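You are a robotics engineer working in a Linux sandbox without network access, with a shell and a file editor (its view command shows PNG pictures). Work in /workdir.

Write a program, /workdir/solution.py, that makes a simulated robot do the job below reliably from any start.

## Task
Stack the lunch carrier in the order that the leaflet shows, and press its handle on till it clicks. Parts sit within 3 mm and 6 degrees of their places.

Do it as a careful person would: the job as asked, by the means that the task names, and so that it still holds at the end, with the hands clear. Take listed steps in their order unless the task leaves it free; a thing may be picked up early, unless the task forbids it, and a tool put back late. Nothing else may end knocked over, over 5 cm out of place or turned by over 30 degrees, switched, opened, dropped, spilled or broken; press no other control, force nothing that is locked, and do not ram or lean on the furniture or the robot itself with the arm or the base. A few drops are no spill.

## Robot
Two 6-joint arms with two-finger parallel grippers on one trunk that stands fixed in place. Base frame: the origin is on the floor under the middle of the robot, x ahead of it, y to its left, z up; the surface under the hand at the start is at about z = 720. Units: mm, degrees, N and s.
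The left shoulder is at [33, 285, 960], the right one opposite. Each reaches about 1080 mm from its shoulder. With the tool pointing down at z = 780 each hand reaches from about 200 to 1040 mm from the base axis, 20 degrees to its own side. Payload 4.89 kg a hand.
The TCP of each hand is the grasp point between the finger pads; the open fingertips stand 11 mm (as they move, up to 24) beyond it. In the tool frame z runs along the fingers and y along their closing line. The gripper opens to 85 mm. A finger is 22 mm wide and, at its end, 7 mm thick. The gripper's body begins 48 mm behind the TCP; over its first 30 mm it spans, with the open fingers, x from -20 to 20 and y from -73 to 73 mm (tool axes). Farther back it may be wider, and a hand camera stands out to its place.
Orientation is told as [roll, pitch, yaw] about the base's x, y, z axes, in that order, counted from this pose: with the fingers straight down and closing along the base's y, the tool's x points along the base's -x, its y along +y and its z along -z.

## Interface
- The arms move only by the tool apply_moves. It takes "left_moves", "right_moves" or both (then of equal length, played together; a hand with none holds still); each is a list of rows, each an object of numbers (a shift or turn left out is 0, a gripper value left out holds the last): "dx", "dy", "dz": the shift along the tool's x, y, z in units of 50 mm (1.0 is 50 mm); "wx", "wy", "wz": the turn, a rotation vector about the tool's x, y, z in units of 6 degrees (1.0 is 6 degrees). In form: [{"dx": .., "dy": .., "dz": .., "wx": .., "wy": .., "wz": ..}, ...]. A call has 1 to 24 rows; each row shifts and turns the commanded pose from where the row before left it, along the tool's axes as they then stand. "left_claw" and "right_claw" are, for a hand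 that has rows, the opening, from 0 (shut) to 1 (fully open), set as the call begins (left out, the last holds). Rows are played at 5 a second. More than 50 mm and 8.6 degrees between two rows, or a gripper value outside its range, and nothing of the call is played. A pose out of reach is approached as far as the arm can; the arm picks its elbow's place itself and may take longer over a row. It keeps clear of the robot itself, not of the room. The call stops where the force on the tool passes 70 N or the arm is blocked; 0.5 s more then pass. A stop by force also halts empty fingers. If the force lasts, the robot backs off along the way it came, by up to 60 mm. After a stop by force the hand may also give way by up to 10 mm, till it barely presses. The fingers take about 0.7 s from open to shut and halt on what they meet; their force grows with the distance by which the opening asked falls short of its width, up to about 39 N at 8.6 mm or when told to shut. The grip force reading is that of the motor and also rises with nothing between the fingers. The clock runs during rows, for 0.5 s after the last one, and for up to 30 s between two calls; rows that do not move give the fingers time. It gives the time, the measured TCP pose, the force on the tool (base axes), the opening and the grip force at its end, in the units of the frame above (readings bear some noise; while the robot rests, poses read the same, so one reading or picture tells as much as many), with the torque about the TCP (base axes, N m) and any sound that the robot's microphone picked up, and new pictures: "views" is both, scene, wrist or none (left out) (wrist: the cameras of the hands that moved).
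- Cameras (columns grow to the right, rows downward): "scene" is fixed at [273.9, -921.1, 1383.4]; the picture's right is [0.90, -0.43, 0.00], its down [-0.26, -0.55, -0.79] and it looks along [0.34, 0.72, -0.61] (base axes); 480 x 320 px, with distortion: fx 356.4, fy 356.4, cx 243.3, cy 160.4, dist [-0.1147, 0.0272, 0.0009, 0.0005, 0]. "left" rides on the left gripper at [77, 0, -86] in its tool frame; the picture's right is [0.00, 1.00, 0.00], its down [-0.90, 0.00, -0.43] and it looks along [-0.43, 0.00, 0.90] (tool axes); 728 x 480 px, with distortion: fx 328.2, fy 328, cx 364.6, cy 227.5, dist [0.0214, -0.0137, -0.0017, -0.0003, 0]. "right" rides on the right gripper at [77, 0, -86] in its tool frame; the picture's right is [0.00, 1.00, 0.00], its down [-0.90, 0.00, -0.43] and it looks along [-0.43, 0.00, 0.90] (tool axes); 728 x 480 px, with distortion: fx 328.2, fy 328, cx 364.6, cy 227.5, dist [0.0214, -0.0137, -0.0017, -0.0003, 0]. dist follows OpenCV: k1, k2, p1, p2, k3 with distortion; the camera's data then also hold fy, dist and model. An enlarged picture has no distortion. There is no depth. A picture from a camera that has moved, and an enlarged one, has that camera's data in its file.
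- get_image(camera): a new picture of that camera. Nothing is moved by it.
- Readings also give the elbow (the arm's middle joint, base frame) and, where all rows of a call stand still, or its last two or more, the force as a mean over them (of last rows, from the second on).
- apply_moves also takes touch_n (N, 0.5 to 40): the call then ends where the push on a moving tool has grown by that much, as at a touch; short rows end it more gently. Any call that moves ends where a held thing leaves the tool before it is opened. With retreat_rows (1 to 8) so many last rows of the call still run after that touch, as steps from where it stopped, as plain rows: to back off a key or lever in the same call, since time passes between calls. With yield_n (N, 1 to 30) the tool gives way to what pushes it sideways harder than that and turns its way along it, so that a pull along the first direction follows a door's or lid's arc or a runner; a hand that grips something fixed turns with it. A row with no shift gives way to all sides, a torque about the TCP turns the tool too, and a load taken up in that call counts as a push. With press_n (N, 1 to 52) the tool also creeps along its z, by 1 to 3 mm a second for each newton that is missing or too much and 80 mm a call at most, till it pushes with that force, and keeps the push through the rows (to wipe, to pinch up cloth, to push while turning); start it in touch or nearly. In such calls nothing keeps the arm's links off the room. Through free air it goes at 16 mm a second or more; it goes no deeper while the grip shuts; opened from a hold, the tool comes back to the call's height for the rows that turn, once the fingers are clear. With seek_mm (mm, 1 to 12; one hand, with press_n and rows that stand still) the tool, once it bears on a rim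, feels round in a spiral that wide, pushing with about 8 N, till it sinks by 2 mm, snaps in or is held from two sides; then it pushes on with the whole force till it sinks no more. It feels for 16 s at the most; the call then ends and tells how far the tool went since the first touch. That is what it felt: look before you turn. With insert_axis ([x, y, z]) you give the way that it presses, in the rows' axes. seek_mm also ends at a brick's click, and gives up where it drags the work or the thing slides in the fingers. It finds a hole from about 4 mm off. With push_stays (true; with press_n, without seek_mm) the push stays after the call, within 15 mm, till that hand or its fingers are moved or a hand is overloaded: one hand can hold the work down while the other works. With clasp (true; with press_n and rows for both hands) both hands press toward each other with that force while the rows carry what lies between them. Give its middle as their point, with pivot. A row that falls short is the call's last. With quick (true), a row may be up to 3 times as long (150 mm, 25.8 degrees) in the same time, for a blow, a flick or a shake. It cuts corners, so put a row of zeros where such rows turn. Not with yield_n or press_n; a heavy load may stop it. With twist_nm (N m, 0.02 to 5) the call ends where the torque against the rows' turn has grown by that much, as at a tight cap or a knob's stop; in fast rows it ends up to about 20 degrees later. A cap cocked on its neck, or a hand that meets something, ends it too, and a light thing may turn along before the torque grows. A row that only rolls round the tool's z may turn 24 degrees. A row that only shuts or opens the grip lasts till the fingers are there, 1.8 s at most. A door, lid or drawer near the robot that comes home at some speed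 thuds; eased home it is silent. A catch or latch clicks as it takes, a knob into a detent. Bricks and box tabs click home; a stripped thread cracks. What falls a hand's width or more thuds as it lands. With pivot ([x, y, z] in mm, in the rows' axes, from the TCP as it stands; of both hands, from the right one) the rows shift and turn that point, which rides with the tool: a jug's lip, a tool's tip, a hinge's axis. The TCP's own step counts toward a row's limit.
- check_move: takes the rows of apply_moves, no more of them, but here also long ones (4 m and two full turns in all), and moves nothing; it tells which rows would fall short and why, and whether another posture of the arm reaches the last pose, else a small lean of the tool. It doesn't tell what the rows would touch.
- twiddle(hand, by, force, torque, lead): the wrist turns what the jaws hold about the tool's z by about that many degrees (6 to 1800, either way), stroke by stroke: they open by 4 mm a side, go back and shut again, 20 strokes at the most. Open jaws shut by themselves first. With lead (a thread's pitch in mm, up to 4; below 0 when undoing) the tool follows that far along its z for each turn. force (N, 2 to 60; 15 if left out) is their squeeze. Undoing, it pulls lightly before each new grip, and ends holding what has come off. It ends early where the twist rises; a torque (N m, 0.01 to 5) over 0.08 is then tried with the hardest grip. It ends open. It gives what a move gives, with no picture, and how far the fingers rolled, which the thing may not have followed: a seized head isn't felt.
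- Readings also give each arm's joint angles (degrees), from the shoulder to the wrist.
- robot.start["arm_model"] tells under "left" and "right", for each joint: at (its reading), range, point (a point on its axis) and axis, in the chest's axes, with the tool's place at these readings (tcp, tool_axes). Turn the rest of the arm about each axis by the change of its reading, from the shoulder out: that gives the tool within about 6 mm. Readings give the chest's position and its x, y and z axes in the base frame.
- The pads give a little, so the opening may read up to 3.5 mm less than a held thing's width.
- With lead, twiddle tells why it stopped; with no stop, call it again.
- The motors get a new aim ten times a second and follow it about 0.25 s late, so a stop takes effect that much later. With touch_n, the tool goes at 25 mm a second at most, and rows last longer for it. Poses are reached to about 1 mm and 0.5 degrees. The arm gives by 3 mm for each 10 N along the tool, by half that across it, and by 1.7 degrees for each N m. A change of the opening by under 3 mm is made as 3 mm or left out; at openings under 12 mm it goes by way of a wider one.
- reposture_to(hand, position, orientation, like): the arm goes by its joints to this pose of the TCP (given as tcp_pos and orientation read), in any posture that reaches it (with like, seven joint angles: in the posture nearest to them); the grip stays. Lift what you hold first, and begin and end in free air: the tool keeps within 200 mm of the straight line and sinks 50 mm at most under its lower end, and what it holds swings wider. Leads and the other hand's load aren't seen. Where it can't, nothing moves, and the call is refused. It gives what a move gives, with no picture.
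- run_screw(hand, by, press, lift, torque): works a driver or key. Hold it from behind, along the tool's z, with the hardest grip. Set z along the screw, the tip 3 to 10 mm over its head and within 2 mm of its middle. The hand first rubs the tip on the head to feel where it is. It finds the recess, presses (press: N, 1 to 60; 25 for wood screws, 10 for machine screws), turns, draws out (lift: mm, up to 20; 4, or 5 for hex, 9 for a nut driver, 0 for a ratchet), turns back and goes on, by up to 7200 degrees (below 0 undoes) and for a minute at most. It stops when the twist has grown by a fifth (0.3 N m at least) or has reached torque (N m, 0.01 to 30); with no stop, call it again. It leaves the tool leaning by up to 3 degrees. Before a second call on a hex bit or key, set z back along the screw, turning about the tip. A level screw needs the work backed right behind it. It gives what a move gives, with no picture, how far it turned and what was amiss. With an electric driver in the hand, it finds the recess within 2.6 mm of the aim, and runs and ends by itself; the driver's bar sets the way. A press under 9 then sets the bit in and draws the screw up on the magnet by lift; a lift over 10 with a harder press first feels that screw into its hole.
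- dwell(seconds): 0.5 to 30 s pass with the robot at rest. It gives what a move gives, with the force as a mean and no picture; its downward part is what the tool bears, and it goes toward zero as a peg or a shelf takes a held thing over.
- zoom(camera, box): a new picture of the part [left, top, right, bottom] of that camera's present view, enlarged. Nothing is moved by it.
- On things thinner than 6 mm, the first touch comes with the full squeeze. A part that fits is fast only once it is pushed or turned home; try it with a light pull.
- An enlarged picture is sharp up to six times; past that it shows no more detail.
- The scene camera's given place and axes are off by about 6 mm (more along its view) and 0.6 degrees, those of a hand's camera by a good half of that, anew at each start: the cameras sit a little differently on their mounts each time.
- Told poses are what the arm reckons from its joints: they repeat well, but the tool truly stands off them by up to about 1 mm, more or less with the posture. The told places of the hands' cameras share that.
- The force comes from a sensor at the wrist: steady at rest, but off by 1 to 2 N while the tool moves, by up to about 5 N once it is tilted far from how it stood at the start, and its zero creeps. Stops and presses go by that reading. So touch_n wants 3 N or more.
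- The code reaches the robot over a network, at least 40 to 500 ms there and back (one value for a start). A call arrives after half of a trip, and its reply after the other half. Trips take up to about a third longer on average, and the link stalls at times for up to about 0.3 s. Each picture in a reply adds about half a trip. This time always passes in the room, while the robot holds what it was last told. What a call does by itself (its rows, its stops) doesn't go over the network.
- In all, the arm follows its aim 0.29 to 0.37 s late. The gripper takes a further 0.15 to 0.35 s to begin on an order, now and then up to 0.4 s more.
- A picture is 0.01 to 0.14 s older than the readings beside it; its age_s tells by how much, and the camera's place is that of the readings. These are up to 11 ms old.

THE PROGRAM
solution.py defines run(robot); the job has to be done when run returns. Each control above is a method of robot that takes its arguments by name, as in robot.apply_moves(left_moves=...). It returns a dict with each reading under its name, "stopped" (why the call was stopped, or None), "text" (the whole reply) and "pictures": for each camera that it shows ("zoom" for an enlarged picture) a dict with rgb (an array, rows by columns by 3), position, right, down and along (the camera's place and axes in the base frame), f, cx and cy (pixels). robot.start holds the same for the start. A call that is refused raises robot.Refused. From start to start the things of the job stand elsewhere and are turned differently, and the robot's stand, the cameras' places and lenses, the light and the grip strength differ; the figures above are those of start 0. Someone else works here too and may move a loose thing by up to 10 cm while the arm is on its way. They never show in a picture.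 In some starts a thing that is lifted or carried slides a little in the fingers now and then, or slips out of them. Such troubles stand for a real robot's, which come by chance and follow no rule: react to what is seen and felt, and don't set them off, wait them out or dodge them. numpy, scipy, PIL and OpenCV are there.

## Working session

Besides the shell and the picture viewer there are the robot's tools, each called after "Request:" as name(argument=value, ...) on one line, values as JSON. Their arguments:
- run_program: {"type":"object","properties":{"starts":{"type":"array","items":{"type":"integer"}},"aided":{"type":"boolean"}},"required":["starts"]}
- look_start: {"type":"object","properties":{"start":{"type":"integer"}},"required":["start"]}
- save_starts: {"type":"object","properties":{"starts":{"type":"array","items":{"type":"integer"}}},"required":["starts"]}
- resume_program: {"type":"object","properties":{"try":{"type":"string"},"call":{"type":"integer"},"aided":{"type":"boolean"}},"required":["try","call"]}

Start 0 reads:
clock: 0.0
left_tcp_pos: [527.9, 188.6, 1026.8]
left_orientation: [0.0, 0.0, -0.1]
left_wrist_force: [0.0, 0.0, 0.0]
left_torque: [0.0, 0.0, 0.0]
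left_gripper_width: 85.2
left_grip_force: 0.0
left_joint angles: [11.4, 4.0, 0.0, 103.1, 107.1, 90.0, 11.4]
left_elbow: [88.0, 407.1, 1384.0]
right_tcp_pos: [692.6, -346.4, 992.1]
right_orientation: [0.1, 0.0, -0.1]
right_wrist_force: [0.0, 0.0, 0.0]
right_torque: [0.0, 0.0, 0.0]
right_gripper_width: 85.2
right_grip_force: 0.0
right_joint angles: [-5.5, 20.8, 0.0, 87.5, 108.3, 89.9, -5.4]
right_elbow: [211.0, -428.0, 1356.9]
chest position: [0.3, -0.1, 960.1]
chest axes: [[1.0, -0.0004, 0.0], [0.0004, 1.0, 0.0], [0.0, 0.0, 1.0]]
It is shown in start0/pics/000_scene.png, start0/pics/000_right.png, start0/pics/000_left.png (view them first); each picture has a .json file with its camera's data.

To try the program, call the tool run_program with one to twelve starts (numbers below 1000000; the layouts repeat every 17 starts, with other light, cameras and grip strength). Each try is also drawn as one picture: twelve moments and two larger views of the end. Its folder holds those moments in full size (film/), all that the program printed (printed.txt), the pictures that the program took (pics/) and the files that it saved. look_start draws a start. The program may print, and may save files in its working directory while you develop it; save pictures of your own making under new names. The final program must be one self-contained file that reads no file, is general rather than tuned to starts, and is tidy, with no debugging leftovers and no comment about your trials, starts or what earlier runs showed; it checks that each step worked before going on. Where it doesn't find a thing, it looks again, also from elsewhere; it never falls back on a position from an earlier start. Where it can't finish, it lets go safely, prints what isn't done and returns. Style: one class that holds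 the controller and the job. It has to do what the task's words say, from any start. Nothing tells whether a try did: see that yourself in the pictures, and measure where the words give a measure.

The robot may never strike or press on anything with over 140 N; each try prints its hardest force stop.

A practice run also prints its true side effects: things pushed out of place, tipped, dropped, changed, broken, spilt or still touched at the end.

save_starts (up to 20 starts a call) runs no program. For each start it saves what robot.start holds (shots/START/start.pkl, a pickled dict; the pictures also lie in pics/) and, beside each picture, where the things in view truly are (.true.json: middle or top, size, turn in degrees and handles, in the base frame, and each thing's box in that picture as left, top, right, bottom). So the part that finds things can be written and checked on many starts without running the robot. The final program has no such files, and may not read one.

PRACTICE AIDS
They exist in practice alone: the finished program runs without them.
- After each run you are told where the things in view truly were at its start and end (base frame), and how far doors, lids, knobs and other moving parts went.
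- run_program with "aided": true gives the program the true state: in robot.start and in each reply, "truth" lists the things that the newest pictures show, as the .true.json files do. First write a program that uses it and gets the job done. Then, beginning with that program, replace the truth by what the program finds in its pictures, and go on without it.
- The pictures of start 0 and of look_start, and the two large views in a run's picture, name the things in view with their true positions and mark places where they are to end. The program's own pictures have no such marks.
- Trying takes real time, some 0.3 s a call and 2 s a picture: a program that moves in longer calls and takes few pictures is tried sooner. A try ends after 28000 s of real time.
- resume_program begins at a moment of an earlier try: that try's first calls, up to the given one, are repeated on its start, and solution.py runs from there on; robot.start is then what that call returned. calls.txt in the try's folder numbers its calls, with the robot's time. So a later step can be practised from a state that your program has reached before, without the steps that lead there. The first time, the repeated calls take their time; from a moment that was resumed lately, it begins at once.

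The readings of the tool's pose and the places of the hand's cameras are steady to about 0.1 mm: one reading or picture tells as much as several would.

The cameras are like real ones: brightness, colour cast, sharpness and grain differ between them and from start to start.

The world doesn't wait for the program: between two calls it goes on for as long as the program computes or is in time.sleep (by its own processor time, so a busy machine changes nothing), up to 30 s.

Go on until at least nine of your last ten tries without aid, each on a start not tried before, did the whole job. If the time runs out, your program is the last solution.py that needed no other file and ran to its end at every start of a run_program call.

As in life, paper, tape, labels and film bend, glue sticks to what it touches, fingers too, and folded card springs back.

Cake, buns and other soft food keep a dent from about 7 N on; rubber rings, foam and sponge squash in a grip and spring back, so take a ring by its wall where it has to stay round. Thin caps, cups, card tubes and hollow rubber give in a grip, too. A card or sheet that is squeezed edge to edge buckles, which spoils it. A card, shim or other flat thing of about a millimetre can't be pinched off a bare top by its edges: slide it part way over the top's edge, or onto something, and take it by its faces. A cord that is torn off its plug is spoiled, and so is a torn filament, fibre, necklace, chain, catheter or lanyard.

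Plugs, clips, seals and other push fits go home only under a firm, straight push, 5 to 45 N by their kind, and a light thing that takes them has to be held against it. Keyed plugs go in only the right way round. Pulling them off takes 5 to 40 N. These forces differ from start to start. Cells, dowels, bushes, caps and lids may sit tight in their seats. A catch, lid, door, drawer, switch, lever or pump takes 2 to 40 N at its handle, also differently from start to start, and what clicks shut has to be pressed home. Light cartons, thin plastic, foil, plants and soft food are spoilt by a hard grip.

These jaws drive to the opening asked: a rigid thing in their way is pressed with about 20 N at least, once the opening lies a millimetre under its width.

```bash
cd /workdir; ls -laR . | head -50; cat start0/pics/*.json
```

```text
.:
total 16
drwxr-xr-x  4 agent agent 4096 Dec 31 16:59 .
drwxr-xr-x 22 root  root  4096 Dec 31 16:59 ..
drwxr-xr-x  2 agent agent 4096 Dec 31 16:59 pics
drwxr-xr-x  3 agent agent 4096 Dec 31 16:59 start0

./pics:
total 8
drwxr-xr-x 2 agent agent 4096 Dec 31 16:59 .
drwxr-xr-x 4 agent agent 4096 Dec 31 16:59 ..

./start0:
total 12
drwxr-xr-x 3 agent agent 4096 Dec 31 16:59 .
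drwxr-xr-x 4 agent agent 4096 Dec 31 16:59 ..
drwxr-xr-x 2 agent agent 4096 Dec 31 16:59 pics

./start0/pics:
total 1092
drwxr-xr-x 2 agent agent   4096 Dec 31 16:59 .
drwxr-xr-x 3 agent agent   4096 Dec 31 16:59 ..
-rw-r--r-- 1 agent agent    275 Jan  1  1970 000_left.json
-rw-r--r-- 1 agent agent 428443 Jan  1  1970 000_left.png
-rw-r--r-- 1 agent agent    275 Jan  1  1970 000_right.json
-rw-r--r-- 1 agent agent 434682 Jan  1  1970 000_right.png
-rw-r--r-- 1 agent agent    274 Jan  1  1970 000_scene.json
-rw-r--r-- 1 agent agent 229302 Jan  1  1970 000_scene.png
{"position": [450.7, 188.7, 1112.6], "right": [0.0011, 1.0, -0.0013], "down": [0.9021, -0.0004, 0.4316], "along": [0.4316, -0.0017, -0.9021], "f": 328.2, "cx": 364.6, "cy": 227.5, "fy": 328.0, "dist": [0.0214, -0.0137, -0.0017, -0.0003, 0], "model": "radial", "age_s": 0.098}{"position": [615.8, -347.1, 1078.1], "right": [0.0011, 1.0, 0.0002], "down": [0.9022, -0.0012, 0.4312], "along": [0.4312, -0.0003, -0.9022], "f": 328.2, "cx": 364.6, "cy": 227.5, "fy": 328.0, "dist": [0.0214, -0.0137, -0.0017, -0.0003, 0], "model": "radial", "age_s": 0.106}{"position": [273.9, -921.1, 1383.4], "right": [0.9016, -0.4326, 0.0], "down": [-0.2626, -0.5474, -0.7946], "along": [0.3437, 0.7164, -0.6072], "f": 356.4, "cx": 243.3, "cy": 160.4, "fy": 356.4, "dist": [-0.1147, 0.0272, 0.0009, 0.0005, 0], "model": "radial", "age_s": 0.11}
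```

View /workdir/start0/pics/000_scene.png

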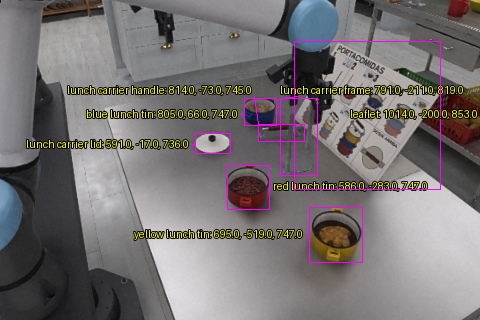

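View /workdir/start0/pics/000_right.png

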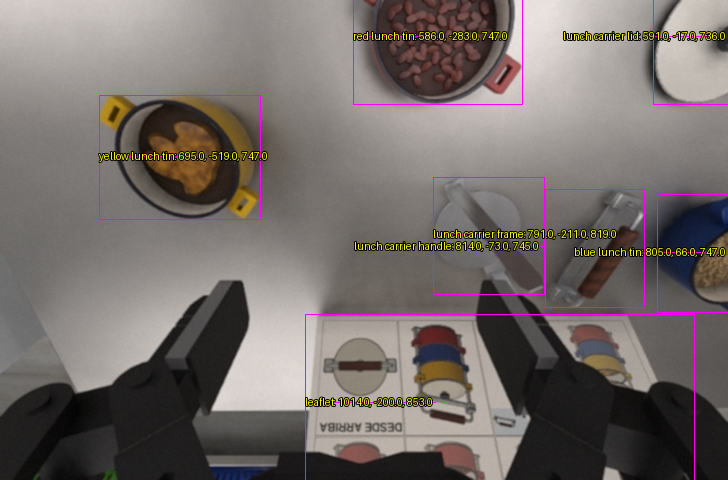

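View /workdir/start0/pics/000_left.png

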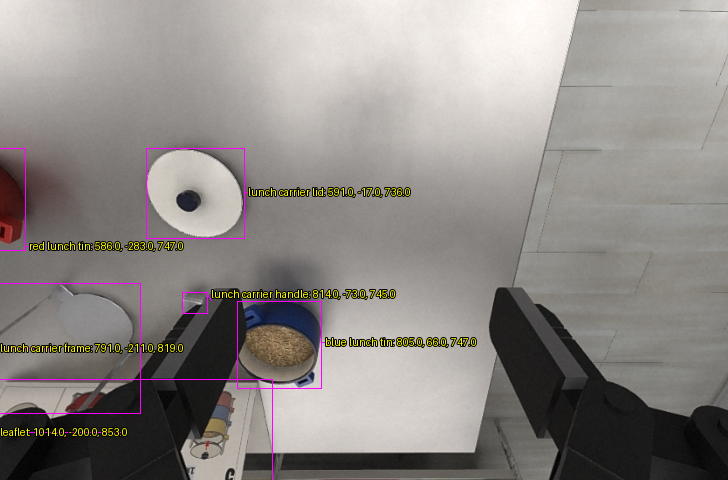

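Request:
save_starts(starts=[0,1,2,3,4,5,6,7,8,9,10,11,12,13,14,15,16])

```text
shots/0: start.pkl, pics/000_scene.true.json, pics/000_right.true.json, pics/000_left.true.json
shots/1: start.pkl, pics/000_scene.true.json, pics/000_right.true.json, pics/000_left.true.json
shots/2: start.pkl, pics/000_scene.true.json, pics/000_right.true.json, pics/000_left.true.json
shots/3: start.pkl, pics/000_scene.true.json, pics/000_right.true.json, pics/000_left.true.json
shots/4: start.pkl, pics/000_scene.true.json, pics/000_right.true.json, pics/000_left.true.json
shots/5: start.pkl, pics/000_scene.true.json, pics/000_right.true.json, pics/000_left.true.json
shots/6: start.pkl, pics/000_scene.true.json, pics/000_right.true.json, pics/000_left.true.json
shots/7: start.pkl, pics/000_scene.true.json, pics/000_right.true.json, pics/000_left.true.json
shots/8: start.pkl, pics/000_scene.true.json, pics/000_right.true.json, pics/000_left.true.json
shots/9: start.pkl, pics/000_scene.true.json, pics/000_right.true.json, pics/000_left.true.json
shots/10: start.pkl, pics/000_scene.true.json, pics/000_right.true.json, pics/000_left.true.json
shots/11: start.pkl, pics/000_scene.true.json, pics/000_right.true.json, pics/000_left.true.json
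shots/12: start.pkl, pics/000_scene.true.json, pics/000_right.true.json, pics/000_left.true.json
shots/13: start.pkl, pics/000_scene.true.json, pics/000_right.true.json, pics/000_left.true.json
shots/14: start.pkl, pics/000_scene.true.json, pics/000_right.true.json, pics/000_left.true.json
shots/15: start.pkl, pics/000_scene.true.json, pics/000_right.true.json, pics/000_left.true.json
shots/16: start.pkl, pics/000_scene.true.json, pics/000_right.true.json, pics/000_left.true.json
```

```bash
cd /workdir; nproc; free -g; python3 -c "import cv2,scipy,numpy,sys;print(cv2.__version__,scipy.__version__,numpy.__version__,sys.version)"; pip list 2>/dev/null
```

```text
2
               total        used        free      shared  buff/cache   available
Mem:               3           0           3           0           0           3
Swap:              0           0           0
4.12.0 1.16.1 2.3.5 3.13.15 (main, Aug  5 2026, 12:25:43) [GCC 15.3.0]
```

```bash
cd /workdir; ls shots/0 shots/0/pics; cat shots/0/pics/*.true.json; python3 -c "
import pickle
d=pickle.load(open('shots/0/start.pkl','rb'))
for k,v in d.items():
    if k=='pictures':
        for c,p in v.items(): print(c,{a:(b if a!='rgb' else b.shape) for a,b in p.items()})
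    else: print(k,':',v)
"
```

```text
shots/0:
pics
start.pkl

shots/0/pics:
000_left.json
000_left.png
000_left.true.json
000_right.json
000_right.png
000_right.true.json
000_scene.json
000_scene.png
000_scene.true.json
{"time_s": 0.0, "things": [{"name": "lunch carrier frame", "centre": [791.0, -211.0, 819.0], "size": [144.0, 104.0, 198.0], "yaw": -150.0, "tilt": 0, "foot_top_z": [720.0, 918.0], "box": [-31, 283, 140, 413]}, {"name": "red lunch tin", "centre": [586.0, -283.0, 747.0], "size": [151.0, 112.0, 55.0], "yaw": -121.0, "tilt": 0, "foot_top_z": [720.0, 775.0], "box": [-31, 148, 25, 250]}, {"name": "blue lunch tin", "centre": [805.0, 66.0, 747.0], "size": [151.0, 112.0, 55.0], "yaw": 28.0, "tilt": 0, "foot_top_z": [720.0, 775.0], "box": [237, 301, 321, 388]}, {"name": "yellow lunch tin", "centre": [695.0, -519.0, 747.0], "size": [151.0, 112.0, 55.0], "yaw": 49.0, "tilt": 0, "foot_top_z": [720.0, 775.0]}, {"name": "lunch carrier lid", "centre": [591.0, -17.0, 736.0], "size": [112.0, 112.0, 32.0], "yaw": 177.0, "tilt": 0, "foot_top_z": [720.0, 752.0], "box": [146, 148, 244, 238]}, {"name": "lunch carrier handle", "centre": [814.0, -73.0, 745.0], "size": [150.0, 27.0, 50.0], "yaw": -16.0, "tilt": 0, "foot_top_z": [720.0, 769.0], "box": [182, 292, 207, 313]}, {"name": "leaflet", "centre": [1014.0, -200.0, 853.0], "size": [420.0, 193.0, 265.0], "yaw": -90.0, "tilt": 0, "foot_top_z": [720.0, 985.0], "box": [-27, 379, 272, 488]}]}{"time_s": 0.0, "things": [{"name": "lunch carrier frame", "centre": [791.0, -211.0, 819.0], "size": [144.0, 104.0, 198.0], "yaw": -150.0, "tilt": 0, "foot_top_z": [720.0, 918.0], "box": [433, 177, 544, 294]}, {"name": "red lunch tin", "centre": [586.0, -283.0, 747.0], "size": [151.0, 112.0, 55.0], "yaw": -121.0, "tilt": 0, "foot_top_z": [720.0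, 775.0], "box": [353, -35, 522, 104]}, {"name": "blue lunch tin", "centre": [805.0, 66.0, 747.0], "size": [151.0, 112.0, 55.0], "yaw": 28.0, "tilt": 0, "foot_top_z": [720.0, 775.0], "box": [657, 194, 760, 312]}, {"name": "yellow lunch tin", "centre": [695.0, -519.0, 747.0], "size": [151.0, 112.0, 55.0], "yaw": 49.0, "tilt": 0, "foot_top_z": [720.0, 775.0], "box": [99, 95, 260, 219]}, {"name": "lunch carrier lid", "centre": [591.0, -17.0, 736.0], "size": [112.0, 112.0, 32.0], "yaw": 177.0, "tilt": 0, "foot_top_z": [720.0, 752.0], "box": [653, -34, 759, 104]}, {"name": "lunch carrier handle", "centre": [814.0, -73.0, 745.0], "size": [150.0, 27.0, 50.0], "yaw": -16.0, "tilt": 0, "foot_top_z": [720.0, 769.0], "box": [545, 189, 644, 307]}, {"name": "leaflet", "centre": [1014.0, -200.0, 853.0], "size": [420.0, 193.0, 265.0], "yaw": -90.0, "tilt": 0, "foot_top_z": [720.0, 985.0], "box": [305, 314, 694, 488]}]}{"time_s": 0.0, "things": [{"name": "lunch carrier frame", "centre": [791.0, -211.0, 819.0], "size": [144.0, 104.0, 198.0], "yaw": -150.0, "tilt": 0, "foot_top_z": [720.0, 918.0], "box": [280, 98, 317, 175]}, {"name": "red lunch tin", "centre": [586.0, -283.0, 747.0], "size": [151.0, 112.0, 55.0], "yaw": -121.0, "tilt": 0, "foot_top_z": [720.0, 775.0], "box": [227, 165, 269, 209]}, {"name": "blue lunch tin", "centre": [805.0, 66.0, 747.0], "size": [151.0, 112.0, 55.0], "yaw": 28.0, "tilt": 0, "foot_top_z": [720.0, 775.0], "box": [244, 98, 276, 125]}, {"name": "yellow lunch tin", "centre": [695.0, -519.0, 747.0], "size": [151.0, 112.0, 55.0], "yaw": 49.0, "tilt": 0, "foot_top_z": [720.0, 775.0], "box": [309, 207, 362, 262]}, {"name": "lunch carrier lid", "centre": [591.0, -17.0, 736.0], "size": [112.0, 112.0, 32.0], "yaw": 177.0, "tilt": 0, "foot_top_z": [720.0, 752.0], "box":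 [195, 133, 230, 153]}, {"name": "lunch carrier handle", "centre": [814.0, -73.0, 745.0], "size": [150.0, 27.0, 50.0], "yaw": -16.0, "tilt": 0, "foot_top_z": [720.0, 769.0], "box": [258, 124, 304, 141]}, {"name": "leaflet", "centre": [1014.0, -200.0, 853.0], "size": [420.0, 193.0, 265.0], "yaw": -90.0, "tilt": 0, "foot_top_z": [720.0, 985.0], "box": [294, 41, 440, 189]}]}stopped : None
text : clock: 0.0
left_tcp_pos: [527.9, 188.6, 1026.8]
left_orientation: [0.0, 0.0, -0.1]
left_wrist_force: [0.0, 0.0, 0.0]
left_torque: [0.0, 0.0, 0.0]
left_gripper_width: 85.2
left_grip_force: 0.0
left_joint angles: [11.4, 4.0, 0.0, 103.1, 107.1, 90.0, 11.4]
left_elbow: [88.0, 407.1, 1384.0]
right_tcp_pos: [692.6, -346.4, 992.1]
right_orientation: [0.1, 0.0, -0.1]
right_wrist_force: [0.0, 0.0, 0.0]
right_torque: [0.0, 0.0, 0.0]
right_gripper_width: 85.2
right_grip_force: 0.0
right_joint angles: [-5.5, 20.8, 0.0, 87.5, 108.3, 89.9, -5.4]
right_elbow: [211.0, -428.0, 1356.9]
chest position: [0.3, -0.1, 960.1]
chest axes: [[1.0, -0.0004, 0.0], [0.0004, 1.0, 0.0], [0.0, 0.0, 1.0]]
clock : 0.0
left_tcp_pos : [527.9, 188.6, 1026.8]
left_orientation : [0.0, 0.0, -0.1]
left_wrist_force : [0.0, 0.0, 0.0]
left_torque : [0.0, 0.0, 0.0]
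left_gripper_width : 85.2
left_grip_force : 0.0
left_joint angles : [11.4, 4.0, 0.0, 103.1, 107.1, 90.0, 11.4]
left_elbow : [88.0, 407.1, 1384.0]
right_tcp_pos : [692.6, -346.4, 992.1]
right_orientation : [0.1, 0.0, -0.1]
right_wrist_force : [0.0, 0.0, 0.0]
right_torque : [0.0, 0.0, 0.0]
right_gripper_width : 85.2
right_grip_force : 0.0
right_joint angles : [-5.5, 20.8, 0.0, 87.5, 108.3, 89.9, -5.4]
right_elbow : [211.0, -428.0, 1356.9]
chest position : [0.3, -0.1, 960.1]
chest axes : [[1.0, -0.0004, 0.0], [0.0004, 1.0, 0.0], [0.0, 0.0, 1.0]]
scene {'position': array([ 273.9, -921.1, 1383.4]), 'right': array([ 0.9016, -0.4326,  0.    ]), 'down': array([-0.2626, -0.5474, -0.7946]), 'along': array([ 0.3437,  0.7164, -0.6072]), 'f': 356.4, 'cx': 243.3, 'cy': 160.4, 'fy': 356.4, 'dist': array([-0.1147,  0.0272,  0.0009,  0.0005,  0.    ]), 'model': 'radial', 'age_s': 0.11, 'rgb': (320, 480, 3)}
right {'position': array([ 615.8, -347.1, 1078.1]), 'right': array([1.1e-03, 1.0e+00, 2.0e-04]), 'down': array([ 0.9022, -0.0012,  0.4312]), 'along': array([ 4.312e-01, -3.000e-04, -9.022e-01]), 'f': 328.2, 'cx': 364.6, 'cy': 227.5, 'fy': 328.0, 'dist': array([ 0.0214, -0.0137, -0.0017, -0.0003,  0.    ]), 'model': 'radial', 'age_s': 0.106, 'rgb': (480, 728, 3)}
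left {'position': array([ 450.7,  188.7, 1112.6]), 'right': array([ 0.0011,  1.    , -0.0013]), 'down': array([ 9.021e-01, -4.000e-04,  4.316e-01]), 'along': array([ 0.4316, -0.0017, -0.9021]), 'f': 328.2, 'cx': 364.6, 'cy': 227.5, 'fy': 328.0, 'dist': array([ 0.0214, -0.0137, -0.0017, -0.0003,  0.    ]), 'model': 'radial', 'age_s': 0.098, 'rgb': (480, 728, 3)}
arm_model : {'left': {'at': [11.42, 3.97, 0.0, 103.1, 107.09, 89.98, 11.36], 'range': [[-170.0, 170.0], [-95.0, 112.0], [0.0, 0.0], [2.0, 164.0], [-66.0, 273.0], [-170.0, 170.0], [-175.0, 175.0]], 'point': [[60.0, 420.0, 0.0], [32.7, 284.7, 0.0], [32.7, 284.7, 0.0], [87.5, 407.3, 424.0], [454.8, 333.1, 308.9], [429.6, 208.7, 308.9], [527.7, 188.8, 208.9]], 'axis': [[0.0, 0.0, -1.0], [0.1979, 0.9802, 0.0], [0.0, 0.0, 0.0], [0.1979, 0.9802, 0.0], [-0.1979, -0.9802, 0.0], [0.9802, -0.1979, 0.0003], [-0.0003, 0.0003, 1.0]], 'slides': [False, False, False, False, False, False, False], 'tcp': [527.7, 188.8, 66.9], 'tool_axes': [[-1.0, 0.001, -0.0003], [0.001, 1.0, -0.0003], [0.0003, -0.0003, -1.0]]}, 'right': {'at': [-5.5, 20.8, 0.0, 87.52, 108.31, 89.95, -5.44], 'range': [[-170.0, 170.0], [-95.0, 112.0], [0.0, 0.0], [2.0, 164.0], [-66.0, 273.0], [-170.0, 170.0], [-175.0, 175.0]], 'point': [[60.0, -420.0, 0.0], [73.2, -282.6, 0.0], [73.2, -282.6, 0.0], [210.9, -427.5, 397.3], [581.3, -463.2, 274.1], [593.5, -336.8, 274.1], [693.0, -346.3, 174.1]], 'axis': [[0.0, 0.0, 1.0], [0.0959, 0.9954, 0.0], [0.0, 0.0, 0.0], [0.0959, 0.9954, 0.0], [-0.0959, -0.9954, 0.0], [-0.9954, 0.0959, 0.0002], [-0.0001, 0.0009, -1.0]], 'slides': [False, False, False, False, False, False, False], 'tcp': [693.0, -346.1, 32.0], 'tool_axes': [[-1.0, 0.0011, 0.0001], [0.0011, 1.0, 0.0009], [-0.0001, 0.0009, -1.0]]}}
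```

```bash
cd /workdir; mkdir -p dev; cat > dev/truths.py <<'E'
import json,pickle,glob
def truth(s):
    T={}
    for f in glob.glob(f'/workdir/shots/{s}/pics/*.true.json'):
        for t in json.load(open(f))['things']: T[t['name']]=t
    return T
if __name__=='__main__':
  for s in range(17):
    d=pickle.load(open(f'shots/{s}/start.pkl','rb'))
    print('---',s,d['left_tcp_pos'],d['left_orientation'],d['right_tcp_pos'],d['right_orientation'],'chest',d['chest position'],d['chest axes'][0],'scene',d['pictures']['scene']['position'], d['pictures']['left']['f'], d['pictures']['left']['rgb'].shape)
    for n,t in sorted(truth(s).items()): print('   ',n,t['centre'],t['size'],t['yaw'],t['foot_top_z'],{k:v for k,v in t.items() if k not in('name','centre','size','yaw','tilt','foot_top_z','box')})
E
python3 dev/truths.py
python3 -c "
import cv2,numpy as np
ims=[cv2.imread(f'shots/{s}/pics/000_scene.png') for s in range(17)]
ims.append(ims[0]*0)
for k in range(2):
  cv2.imwrite(f'dev/scenes{k}.png',np.vstack([np.hstack(ims[k*9+i*3:k*9+i*3+3]) for i in range(3)]))
"
```

```text
--- 0 [527.9, 188.6, 1026.8] [0.0, 0.0, -0.1] [692.6, -346.4, 992.1] [0.1, 0.0, -0.1] chest [0.3, -0.1, 960.1] [1.0, -0.0004, 0.0] scene [ 273.9 -921.1 1383.4] 328.2 (480, 728, 3)
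    blue lunch tin [805.0, 66.0, 747.0] [151.0, 112.0, 55.0] 28.0 [720.0, 775.0] {}
    leaflet [1014.0, -200.0, 853.0] [420.0, 193.0, 265.0] -90.0 [720.0, 985.0] {}
    lunch carrier frame [791.0, -211.0, 819.0] [144.0, 104.0, 198.0] -150.0 [720.0, 918.0] {}
    lunch carrier handle [814.0, -73.0, 745.0] [150.0, 27.0, 50.0] -16.0 [720.0, 769.0] {}
    lunch carrier lid [591.0, -17.0, 736.0] [112.0, 112.0, 32.0] 177.0 [720.0, 752.0] {}
    red lunch tin [586.0, -283.0, 747.0] [151.0, 112.0, 55.0] -121.0 [720.0, 775.0] {}
    yellow lunch tin [695.0, -519.0, 747.0] [151.0, 112.0, 55.0] 49.0 [720.0, 775.0] {}
--- 1 [637.3, 104.7, 1032.0] [-0.1, 0.1, 0.0] [560.0, -313.0, 996.4] [0.0, -0.1, 0.0] chest [-0.1, -0.0, 960.1] [1.0, 0.0, 0.0] scene [ -100.6 -1369.2  1809.7] 328.2 (480, 728, 3)
    blue lunch tin [557.0, 64.0, 747.0] [151.0, 112.0, 55.0] 125.0 [720.0, 775.0] {}
    lunch carrier frame [756.0, -235.0, 819.0] [144.0, 104.0, 198.0] 163.0 [720.0, 918.0] {}
    lunch carrier handle [604.0, -242.0, 732.0] [150.0, 27.0, 50.0] -88.0 [714.0, 749.0] {}
    lunch carrier lid [764.0, -15.0, 736.0] [112.0, 112.0, 32.0] 48.0 [720.0, 752.0] {}
    red lunch tin [636.0, -453.0, 747.0] [151.0, 112.0, 55.0] -159.0 [720.0, 775.0] {}
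    yellow lunch tin [909.0, -499.0, 747.0] [151.0, 112.0, 55.0] -86.0 [720.0, 775.0] {}
--- 2 [546.6, 123.2, 1047.5] [0.1, 0.1, 0.0] [652.3, -472.3, 1058.9] [0.0, 0.0, -0.1] chest [0.0, 0.1, 960.2] [1.0, -0.0004, 0.0] scene [ 306.3 -228.  1833.2] 328.2 (480, 728, 3)
    blue lunch tin [819.0, 130.0, 747.0] [151.0, 112.0, 55.0] 6.0 [720.0, 775.0] {}
    lunch carrier frame [749.0, -312.0, 819.0] [144.0, 104.0, 198.0] 6.0 [720.0, 918.0] {}
    lunch carrier handle [609.0, -111.0, 732.0] [150.0, 27.0, 50.0] 141.0 [714.0, 749.0] {}
    lunch carrier lid [566.0, 125.0, 736.0] [112.0, 112.0, 32.0] 128.0 [720.0, 752.0] {}
    red lunch tin [564.0, -351.0, 747.0] [151.0, 112.0, 55.0] -168.0 [720.0, 775.0] {}
    yellow lunch tin [692.0, -556.0, 747.0] [151.0, 112.0, 55.0] -159.0 [720.0, 775.0] {}
--- 3 [642.3, 287.5, 1045.0] [0.0, -0.1, 0.0] [522.1, -300.9, 1018.2] [0.0, 0.0, 0.0] chest [0.0, -0.1, 959.9] [1.0, 0.0, 0.0] scene [ 147.   311.2 1693.8] 328.2 (480, 728, 3)
    blue lunch tin [743.0, 266.0, 747.0] [151.0, 112.0, 55.0] -177.0 [720.0, 775.0] {}
    lunch carrier frame [764.0, -162.0, 819.0] [144.0, 104.0, 198.0] -115.0 [720.0, 918.0] {}
    lunch carrier handle [709.0, 5.0, 732.0] [150.0, 27.0, 50.0] 157.0 [714.0, 749.0] {}
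    lunch carrier lid [528.0, -69.0, 736.0] [112.0, 112.0, 32.0] -97.0 [720.0, 752.0] {}
    red lunch tin [526.0, -405.0, 747.0] [151.0, 112.0, 55.0] 113.0 [720.0, 775.0] {}
    yellow lunch tin [744.0, -542.0, 747.0] [151.0, 112.0, 55.0] 108.0 [720.0, 775.0] {}
--- 4 [645.1, 325.1, 999.0] [0.0, 0.0, 0.0] [622.1, -344.0, 996.9] [0.0, 0.0, 0.0] chest [0.2, -0.0, 960.1] [1.0, -0.0004, 0.0] scene [ -28.5 -875.9 1557. ] 328.2 (480, 728, 3)
    blue lunch tin [910.0, 144.0, 747.0] [151.0, 112.0, 55.0] -78.0 [720.0, 775.0] {}
    lunch carrier frame [657.0, -144.0, 819.0] [144.0, 104.0, 198.0] -166.0 [720.0, 918.0] {}
    lunch carrier handle [849.0, -64.0, 745.0] [150.0, 27.0, 50.0] -23.0 [720.0, 769.0] {}
    lunch carrier lid [602.0, 64.0, 736.0] [112.0, 112.0, 32.0] 134.0 [720.0, 752.0] {}
    red lunch tin [737.0, -392.0, 747.0] [151.0, 112.0, 55.0] 2.0 [720.0, 775.0] {}
    yellow lunch tin [844.0, -210.0, 747.0] [151.0, 112.0, 55.0] -73.0 [720.0, 775.0] {}
--- 5 [521.9, 204.0, 1017.9] [0.0, 0.0, 0.0] [568.6, -249.5, 985.7] [0.0, 0.0, 0.0] chest [-0.0, 0.1, 959.9] [1.0, -0.0004, 0.0] scene [  -14.2 -1237.9  2014.4] 328.2 (480, 728, 3)
    blue lunch tin [903.0, 203.0, 747.0] [151.0, 112.0, 55.0] 42.0 [720.0, 775.0] {}
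    lunch carrier frame [809.0, -202.0, 819.0] [144.0, 104.0, 198.0] 88.0 [720.0, 918.0] {}
    lunch carrier handle [759.0, 54.0, 732.0] [150.0, 27.0, 50.0] 178.0 [714.0, 749.0] {}
    lunch carrier lid [645.0, -109.0, 736.0] [112.0, 112.0, 32.0] -104.0 [720.0, 752.0] {}
    red lunch tin [623.0, -291.0, 747.0] [151.0, 112.0, 55.0] 118.0 [720.0, 775.0] {}
    yellow lunch tin [840.0, -448.0, 747.0] [151.0, 112.0, 55.0] -158.0 [720.0, 775.0] {}
--- 6 [662.7, 235.3, 1060.0] [0.0, 0.0, -0.1] [583.7, -264.2, 1076.3] [0.0, 0.0, 0.0] chest [0.1, -0.0, 960.0] [1.0, -0.0004, 0.0] scene [ 511.2 -781.4 1528.4] 328.2 (480, 728, 3)
    blue lunch tin [766.0, 277.0, 747.0] [151.0, 112.0, 55.0] 62.0 [720.0, 775.0] {}
    lunch carrier frame [782.0, -256.0, 819.0] [144.0, 104.0, 198.0] 106.0 [720.0, 918.0] {}
    lunch carrier handle [866.0, -17.0, 732.0] [150.0, 27.0, 50.0] 99.0 [714.0, 749.0] {}
    lunch carrier lid [714.0, -9.0, 736.0] [112.0, 112.0, 32.0] 127.0 [720.0, 752.0] {}
    red lunch tin [601.0, -235.0, 747.0] [151.0, 112.0, 55.0] -118.0 [720.0, 775.0] {}
    yellow lunch tin [972.0, -482.0, 747.0] [151.0, 112.0, 55.0] -136.0 [720.0, 775.0] {}
--- 7 [670.4, 376.3, 1083.0] [0.0, 0.0, 0.0] [540.2, -149.7, 1023.8] [0.0, 0.0, -0.1] chest [-0.2, -0.2, 960.2] [1.0, -0.0004, 0.0] scene [  67.4  855.1 2248.4] 328.2 (480, 728, 3)
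    blue lunch tin [914.0, 231.0, 747.0] [151.0, 112.0, 55.0] -70.0 [720.0, 775.0] {}
    lunch carrier frame [744.0, -113.0, 819.0] [144.0, 104.0, 198.0] -161.0 [720.0, 918.0] {}
    lunch carrier handle [804.0, -253.0, 732.0] [150.0, 27.0, 50.0] -11.0 [714.0, 749.0] {}
    lunch carrier lid [584.0, 93.0, 736.0] [112.0, 112.0, 32.0] -105.0 [720.0, 752.0] {}
    red lunch tin [543.0, -349.0, 747.0] [151.0, 112.0, 55.0] 172.0 [720.0, 775.0] {}
    yellow lunch tin [759.0, -466.0, 747.0] [151.0, 112.0, 55.0] -125.0 [720.0, 775.0] {}
--- 8 [698.9, 287.8, 1003.4] [0.0, 0.0, 0.0] [662.4, -417.2, 1071.4] [0.0, 0.0, 0.0] chest [0.0, -0.1, 960.2] [1.0, 0.0, 0.0] scene [ 248.9 -825.9 1512. ] 328.2 (480, 728, 3)
    blue lunch tin [753.0, 175.0, 747.0] [151.0, 112.0, 55.0] 82.0 [720.0, 775.0] {}
    leaflet [866.0, -205.0, 853.0] [420.0, 193.0, 265.0] -91.0 [720.0, 985.0] {}
    lunch carrier frame [613.0, -228.0, 819.0] [144.0, 104.0, 198.0] 154.0 [720.0, 918.0] {}
    lunch carrier handle [443.0, -25.0, 732.0] [150.0, 27.0, 50.0] -177.0 [714.0, 749.0] {}
    lunch carrier lid [642.0, 2.0, 736.0] [112.0, 112.0, 32.0] -67.0 [720.0, 752.0] {}
    red lunch tin [476.0, -422.0, 747.0] [151.0, 112.0, 55.0] -141.0 [720.0, 775.0] {}
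    yellow lunch tin [689.0, -537.0, 747.0] [151.0, 112.0, 55.0] -114.0 [720.0, 775.0] {}
--- 9 [578.6, 245.9, 1058.1] [0.0, 0.0, 0.0] [588.5, -216.4, 1087.1] [-0.1, 0.0, 0.0] chest [-0.1, -0.0, 960.0] [1.0, -0.0004, 0.0] scene [  209.  -1164.   1570.6] 328.2 (480, 728, 3)
    blue lunch tin [807.0, 136.0, 747.0] [151.0, 112.0, 55.0] -107.0 [720.0, 775.0] {}
    lunch carrier frame [754.0, -143.0, 819.0] [144.0, 104.0, 198.0] -91.0 [720.0, 918.0] {}
    lunch carrier handle [877.0, -13.0, 732.0] [150.0, 27.0, 50.0] -3.0 [714.0, 749.0] {}
    lunch carrier lid [545.0, 13.0, 736.0] [112.0, 112.0, 32.0] 103.0 [720.0, 752.0] {}
    red lunch tin [546.0, -387.0, 747.0] [151.0, 112.0, 55.0] -64.0 [720.0, 775.0] {}
    yellow lunch tin [838.0, -466.0, 747.0] [151.0, 112.0, 55.0] 61.0 [720.0, 775.0] {}
--- 10 [524.0, 200.0, 1042.5] [0.0, 0.0, 0.0] [582.8, -361.0, 1045.8] [0.0, 0.0, 0.0] chest [-0.2, -0.1, 960.2] [1.0, 0.0, 0.0] scene [  55.9  558.6 1906.5] 328.2 (480, 728, 3)
    blue lunch tin [661.0, 113.0, 747.0] [151.0, 112.0, 55.0] -41.0 [720.0, 775.0] {}
    lunch carrier frame [777.0, -134.0, 819.0] [144.0, 104.0, 198.0] -89.0 [720.0, 918.0] {}
    lunch carrier handle [856.0, 249.0, 732.0] [150.0, 27.0, 50.0] 41.0 [714.0, 749.0] {}
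    lunch carrier lid [596.0, -95.0, 736.0] [112.0, 112.0, 32.0] 144.0 [720.0, 752.0] {}
    red lunch tin [600.0, -389.0, 747.0] [151.0, 112.0, 55.0] -102.0 [720.0, 775.0] {}
    yellow lunch tin [794.0, -398.0, 747.0] [151.0, 112.0, 55.0] 151.0 [720.0, 775.0] {}
--- 11 [553.5, 86.5, 1068.7] [0.0, 0.0, 0.0] [571.5, -410.9, 993.3] [0.0, 0.0, 0.0] chest [-0.0, -0.0, 960.0] [1.0, 0.0, 0.0] scene [  42.3 -956.6 1401.2] 328.2 (480, 728, 3)
    blue lunch tin [702.0, 152.0, 747.0] [151.0, 112.0, 55.0] -1.0 [720.0, 775.0] {}
    leaflet [914.0, -200.0, 853.0] [420.0, 193.0, 265.0] -90.0 [720.0, 985.0] {}
    lunch carrier frame [689.0, -286.0, 819.0] [144.0, 104.0, 198.0] 83.0 [720.0, 918.0] {}
    lunch carrier handle [680.0, -17.0, 732.0] [150.0, 27.0, 50.0] -141.0 [714.0, 749.0] {}
    lunch carrier lid [507.0, 32.0, 736.0] [112.0, 112.0, 32.0] -103.0 [720.0, 752.0] {}
    red lunch tin [507.0, -375.0, 747.0] [151.0, 112.0, 55.0] -130.0 [720.0, 775.0] {}
    yellow lunch tin [670.0, -624.0, 747.0] [151.0, 112.0, 55.0] 118.0 [720.0, 775.0] {}
--- 12 [528.9, 185.3, 1003.7] [0.0, 0.0, -0.1] [621.1, -375.5, 1037.7] [-0.1, 0.0, 0.0] chest [-0.0, 0.0, 959.8] [1.0, -0.0004, 0.0] scene [  21.3 1055.9 1982. ] 328.2 (480, 728, 3)
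    blue lunch tin [833.0, 195.0, 747.0] [151.0, 112.0, 55.0] 126.0 [720.0, 775.0] {}
    lunch carrier frame [749.0, -210.0, 819.0] [144.0, 104.0, 198.0] -113.0 [720.0, 918.0] {}
    lunch carrier handle [813.0, -66.0, 732.0] [150.0, 27.0, 50.0] 6.0 [714.0, 749.0] {}
    lunch carrier lid [536.0, -19.0, 736.0] [112.0, 112.0, 32.0] -140.0 [720.0, 752.0] {}
    red lunch tin [665.0, -524.0, 747.0] [151.0, 112.0, 55.0] 33.0 [720.0, 775.0] {}
    yellow lunch tin [956.0, -468.0, 747.0] [151.0, 112.0, 55.0] -96.0 [720.0, 775.0] {}
--- 13 [664.5, 181.2, 1035.2] [0.0, -0.1, 0.0] [572.2, -273.2, 1060.6] [0.0, 0.0, -0.1] chest [0.1, -0.1, 960.1] [1.0, -0.0004, 0.0] scene [ 188.5 -791.6 1388. ] 328.2 (480, 728, 3)
    blue lunch tin [789.0, 266.0, 747.0] [151.0, 112.0, 55.0] 173.0 [720.0, 775.0] {}
    lunch carrier frame [829.0, -274.0, 819.0] [144.0, 104.0, 198.0] -85.0 [720.0, 918.0] {}
    lunch carrier handle [838.0, 44.0, 732.0] [150.0, 27.0, 50.0] 92.0 [714.0, 749.0] {}
    lunch carrier lid [704.0, -58.0, 736.0] [112.0, 112.0, 32.0] -79.0 [720.0, 752.0] {}
    red lunch tin [661.0, -239.0, 747.0] [151.0, 112.0, 55.0] 73.0 [720.0, 775.0] {}
    yellow lunch tin [826.0, -526.0, 747.0] [151.0, 112.0, 55.0] -96.0 [720.0, 775.0] {}
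--- 14 [641.3, 180.3, 1063.3] [0.0, 0.0, -0.1] [600.7, -285.5, 994.4] [0.0, 0.1, 0.0] chest [0.0, -0.1, 960.0] [1.0, -0.0004, 0.0] scene [  34.2  417.2 1980.7] 328.2 (480, 728, 3)
    blue lunch tin [712.0, 222.0, 747.0] [151.0, 112.0, 55.0] -34.0 [720.0, 775.0] {}
    leaflet [992.0, -217.0, 853.0] [420.0, 193.0, 265.0] -92.0 [720.0, 985.0] {}
    lunch carrier frame [587.0, -254.0, 819.0] [144.0, 104.0, 198.0] 91.0 [720.0, 918.0] {}
    lunch carrier handle [783.0, -87.0, 732.0] [150.0, 27.0, 50.0] -82.0 [714.0, 749.0] {}
    lunch carrier lid [564.0, 32.0, 736.0] [112.0, 112.0, 32.0] 15.0 [720.0, 752.0] {}
    red lunch tin [760.0, -331.0, 747.0] [151.0, 112.0, 55.0] 140.0 [720.0, 775.0] {}
    yellow lunch tin [690.0, -602.0, 747.0] [151.0, 112.0, 55.0] -133.0 [720.0, 775.0] {}
--- 15 [657.4, 108.0, 997.2] [0.0, 0.0, -0.1] [630.5, -345.9, 1038.4] [0.0, -0.1, 0.0] chest [0.2, 0.1, 959.9] [1.0, -0.0004, 0.0] scene [ 459.2 -992.6 1516.1] 328.2 (480, 728, 3)
    blue lunch tin [827.0, 228.0, 747.0] [151.0, 112.0, 55.0] -29.0 [720.0, 775.0] {}
    lunch carrier frame [859.0, -224.0, 819.0] [144.0, 104.0, 198.0] -64.0 [720.0, 918.0] {}
    lunch carrier handle [692.0, -47.0, 732.0] [150.0, 27.0, 50.0] 50.0 [714.0, 749.0] {}
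    lunch carrier lid [626.0, -241.0, 736.0] [112.0, 112.0, 32.0] 147.0 [720.0, 752.0] {}
    red lunch tin [654.0, -446.0, 747.0] [151.0, 112.0, 55.0] -51.0 [720.0, 775.0] {}
    yellow lunch tin [859.0, -610.0, 747.0] [151.0, 112.0, 55.0] 28.0 [720.0, 775.0] {}
--- 16 [542.2, 143.3, 993.8] [0.0, 0.0, 0.0] [556.3, -298.3, 989.4] [0.0, 0.0, 0.0] chest [-0.0, -0.1, 960.1] [1.0, 0.0, 0.0] scene [ 463.1  366.5 1629. ] 328.2 (480, 728, 3)
    blue lunch tin [886.0, 148.0, 747.0] [151.0, 112.0, 55.0] 90.0 [720.0, 775.0] {}
    lunch carrier frame [673.0, -184.0, 819.0] [144.0, 104.0, 198.0] 158.0 [720.0, 918.0] {}
    lunch carrier handle [839.0, -90.0, 732.0] [150.0, 27.0, 50.0] -94.0 [714.0, 749.0] {}
    lunch carrier lid [684.0, 63.0, 736.0] [112.0, 112.0, 32.0] -175.0 [720.0, 752.0] {}
    red lunch tin [715.0, -520.0, 747.0] [151.0, 112.0, 55.0] 107.0 [720.0, 775.0] {}
    yellow lunch tin [943.0, -536.0, 747.0] [151.0, 112.0, 55.0] -87.0 [720.0, 775.0] {}
```

View /workdir/dev/scenes0.png

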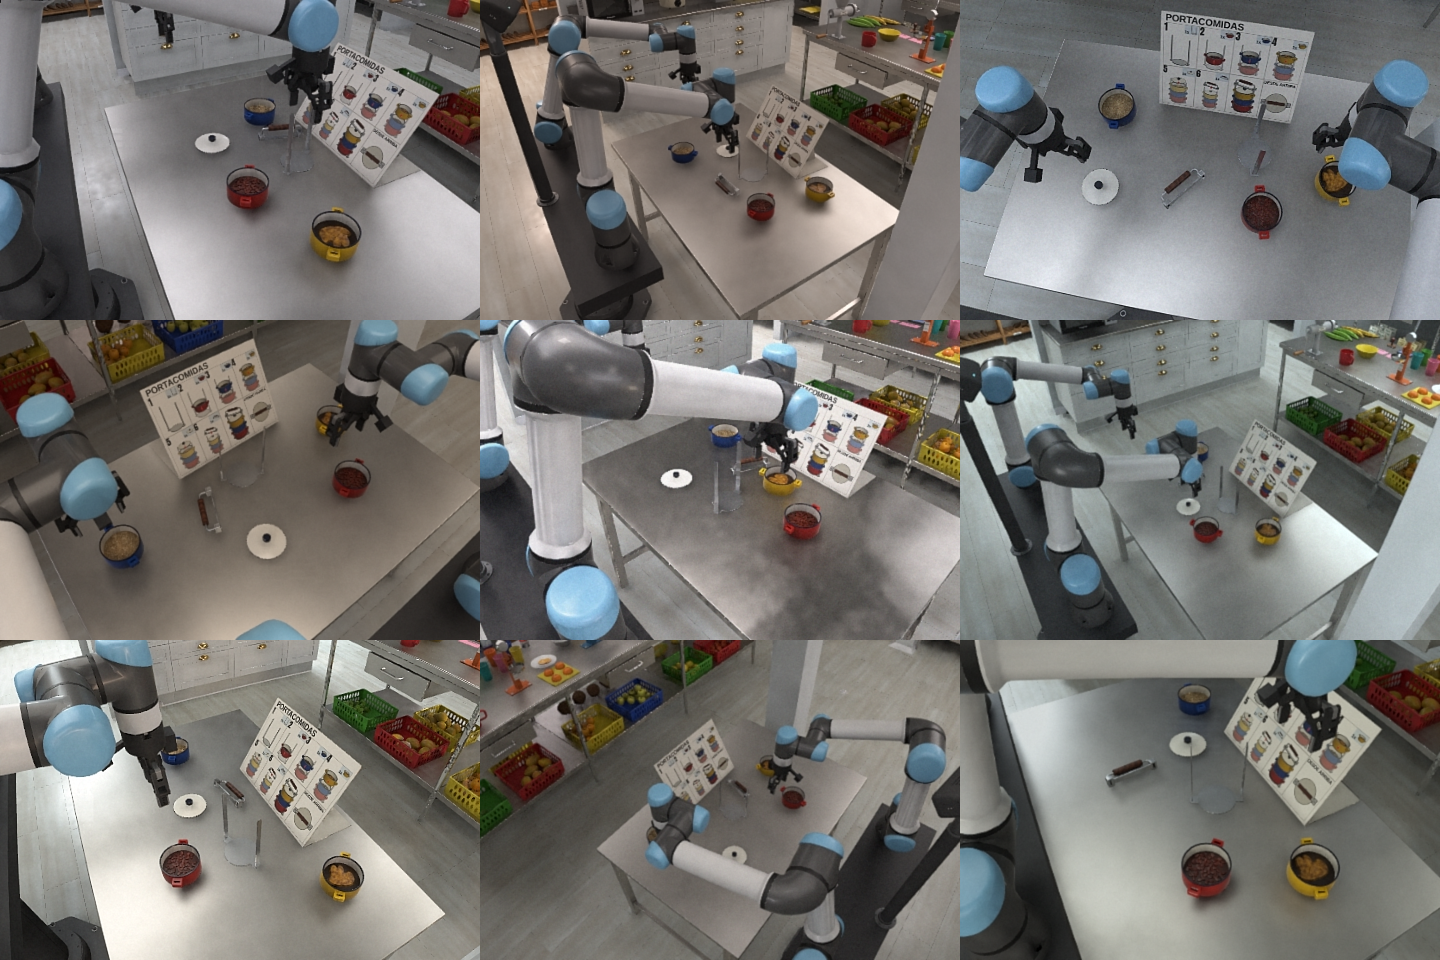

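View /workdir/dev/scenes1.png

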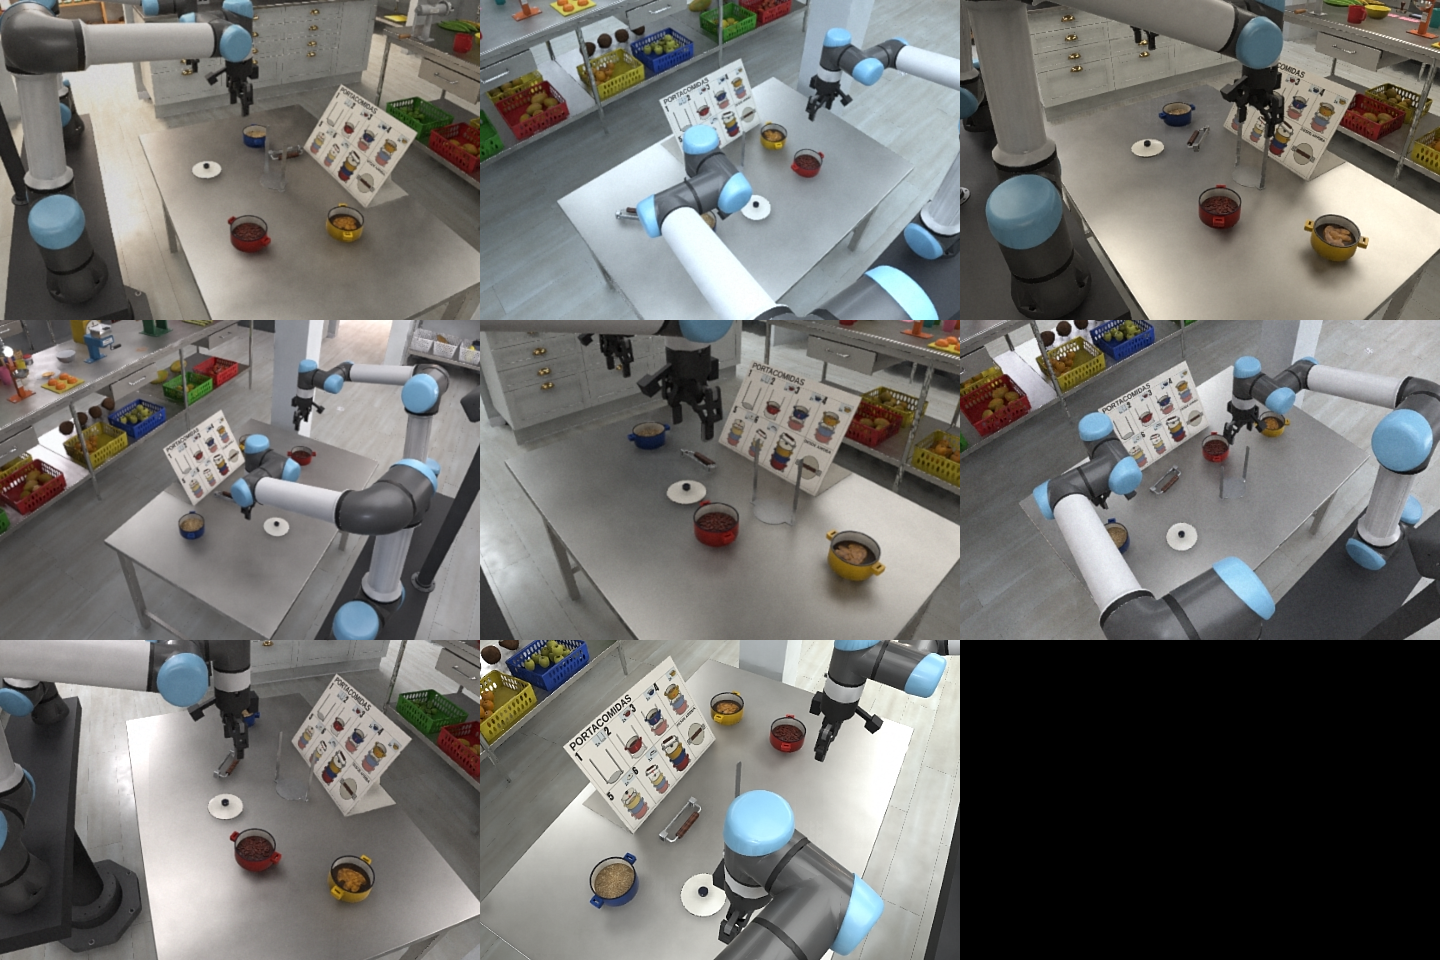

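```bash
cd /workdir; cat > dev/base.py <<'E'
import numpy as np, cv2, pickle
from scipy.spatial.transform import Rotation as Rot
R0=np.diag([-1.,1,-1])
def RofO(o): return Rot.from_euler('xyz',o,degrees=True).as_matrix()@R0
def Rz(a): return Rot.from_euler('z',a,degrees=True).as_matrix()
def Ry(a): return Rot.from_euler('y',a,degrees=True).as_matrix()
def Rx(a): return Rot.from_euler('x',a,degrees=True).as_matrix()
class B:
    def __init__(s,robot):
        s.r=robot; s.last=robot.start; s.n=0
        s.cmd={h:(np.array(s.last[h+'_tcp_pos'],float),RofO(s.last[h+'_orientation'])) for h in('left','right')}
        s.T={t['name']:t for t in (robot.start.get('truth') or [])} if isinstance(robot.start.get('truth'),list) else {}
    def pose(s,h): return np.array(s.last[h+'_tcp_pos'],float),RofO(s.last[h+'_orientation'])
    def rows(s,h,p,R,step=45,ang=8):
        p0,Ra=s.cmd[h]; p=np.array(p,float)
        rv=Rot.from_matrix(Ra.T@R).as_rotvec(degrees=True)
        n=int(max(1,np.ceil(np.linalg.norm(p-p0)/step),np.ceil(np.linalg.norm(rv)/ang)))
        out=[];Rc=Ra
        for i in range(n):
            d=Rc.T@(p-p0)/n/50; w=rv/n/6
            out.append(dict(dx=d[0],dy=d[1],dz=d[2],wx=w[0],wy=w[1],wz=w[2]))
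            Rc=Rc@Rot.from_rotvec(rv/n,degrees=True).as_matrix()
        return [{k:float(v) for k,v in r.items()} for r in out]
    def go(s,h,p,R=None,step=45,ang=8,claw=None,still=0,**k):
        if R is None: R=s.cmd[h][1]
        rows=s.rows(h,p,R,step,ang)+[{'dx':0.}]*still
        if claw is not None: k[h+'_claw']=claw
        for i in range(0,len(rows),24):
            s.last=s.r.apply_moves(**{h+'_moves':rows[i:i+24]},**k)
            if s.last['stopped']: break
        s.cmd[h]=(np.array(p,float),R)
        if s.last['stopped']:
            s.cmd[h]=s.pose(h)
        s.show(h)
        return s.last
    def show(s,h):
        l=s.last
        print('t',l['clock'],h,l[h+'_tcp_pos'],l[h+'_orientation'],'F',l[h+'_wrist_force'],'T',l[h+'_torque'],'w',l[h+'_gripper_width'],l[h+'_grip_force'],'stop',l['stopped'],{k:v for k,v in l.items() if 'sound' in k or 'heard' in k})
    def save(s,name,pic):
        pickle.dump(pic,open(name+'.pkl','wb')); cv2.imwrite(name+'.png',pic['rgb'][...,::-1])
    def snap(s,h,name):
        r=s.r.get_image(camera=h); p=dict(r['pictures'][h]); p['truth']=r.get('truth'); p['tcp']=s.pose(h) if h!='scene' else None; s.save(name,p); return p
    def zoom(s,h,box,name):
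        r=s.r.zoom(camera=h,box=[int(b) for b in box]); p=dict(r['pictures']['zoom']);p['truth']=r.get('truth'); s.save(name,p); return p
    def lookat(s,h,tgt,dist,yaw=0,pitch=0,**k):
        # camera axis through tgt
        R=Rz(yaw)@Ry(pitch)@R0
        al=R@np.array([-.4316,0,.9021]); cam=np.array(tgt,float)-al*dist
        return s.go(h,cam-R@np.array([77,0,-86.]),R,**k)
def proj(pic,P):
    d=np.array(P,float)-pic['position']; z=d@pic['along']
    return np.stack([pic['cx']+pic['f']*(d@pic['right'])/z,pic['cy']+pic['f']*(d@pic['down'])/z],-1)
E
cat > dev/e1.py <<'E'
def run(robot):
    b=B(robot)
    print(type(robot.start['truth']), robot.start['truth'])
    print([m for m in dir(robot) if not m.startswith('_')])
    b.go('left',[450,400,1050])
    b.lookat('right',[985,-200,853],330,0,-30)
    b.snap('right','leaf')
    for i,box in enumerate([[140,60,600,400],[140,60,380,250],[350,60,590,250],[140,190,380,380],[350,190,590,380]]):
        b.zoom('right',box,f'leafz{i}')
    print(b.last['text'])
    for name,t in [('frame',[791,-211,819]),('handle',[814,-73,745]),('red',[586,-283,747]),('lid',[591,-17,736])]:
        d=330 if name=='frame' else 330
        b.lookat('right',t,d,0,-10)
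        p=b.snap('right',name)
        u=proj(p,t); w=130 if name=='frame' else 100
        b.zoom('right',[u[0]-w,u[1]-w,u[0]+w,u[1]+w],name+'z')
E
cat dev/base.py dev/e1.py > solution.py
```

```text
(no output)
```

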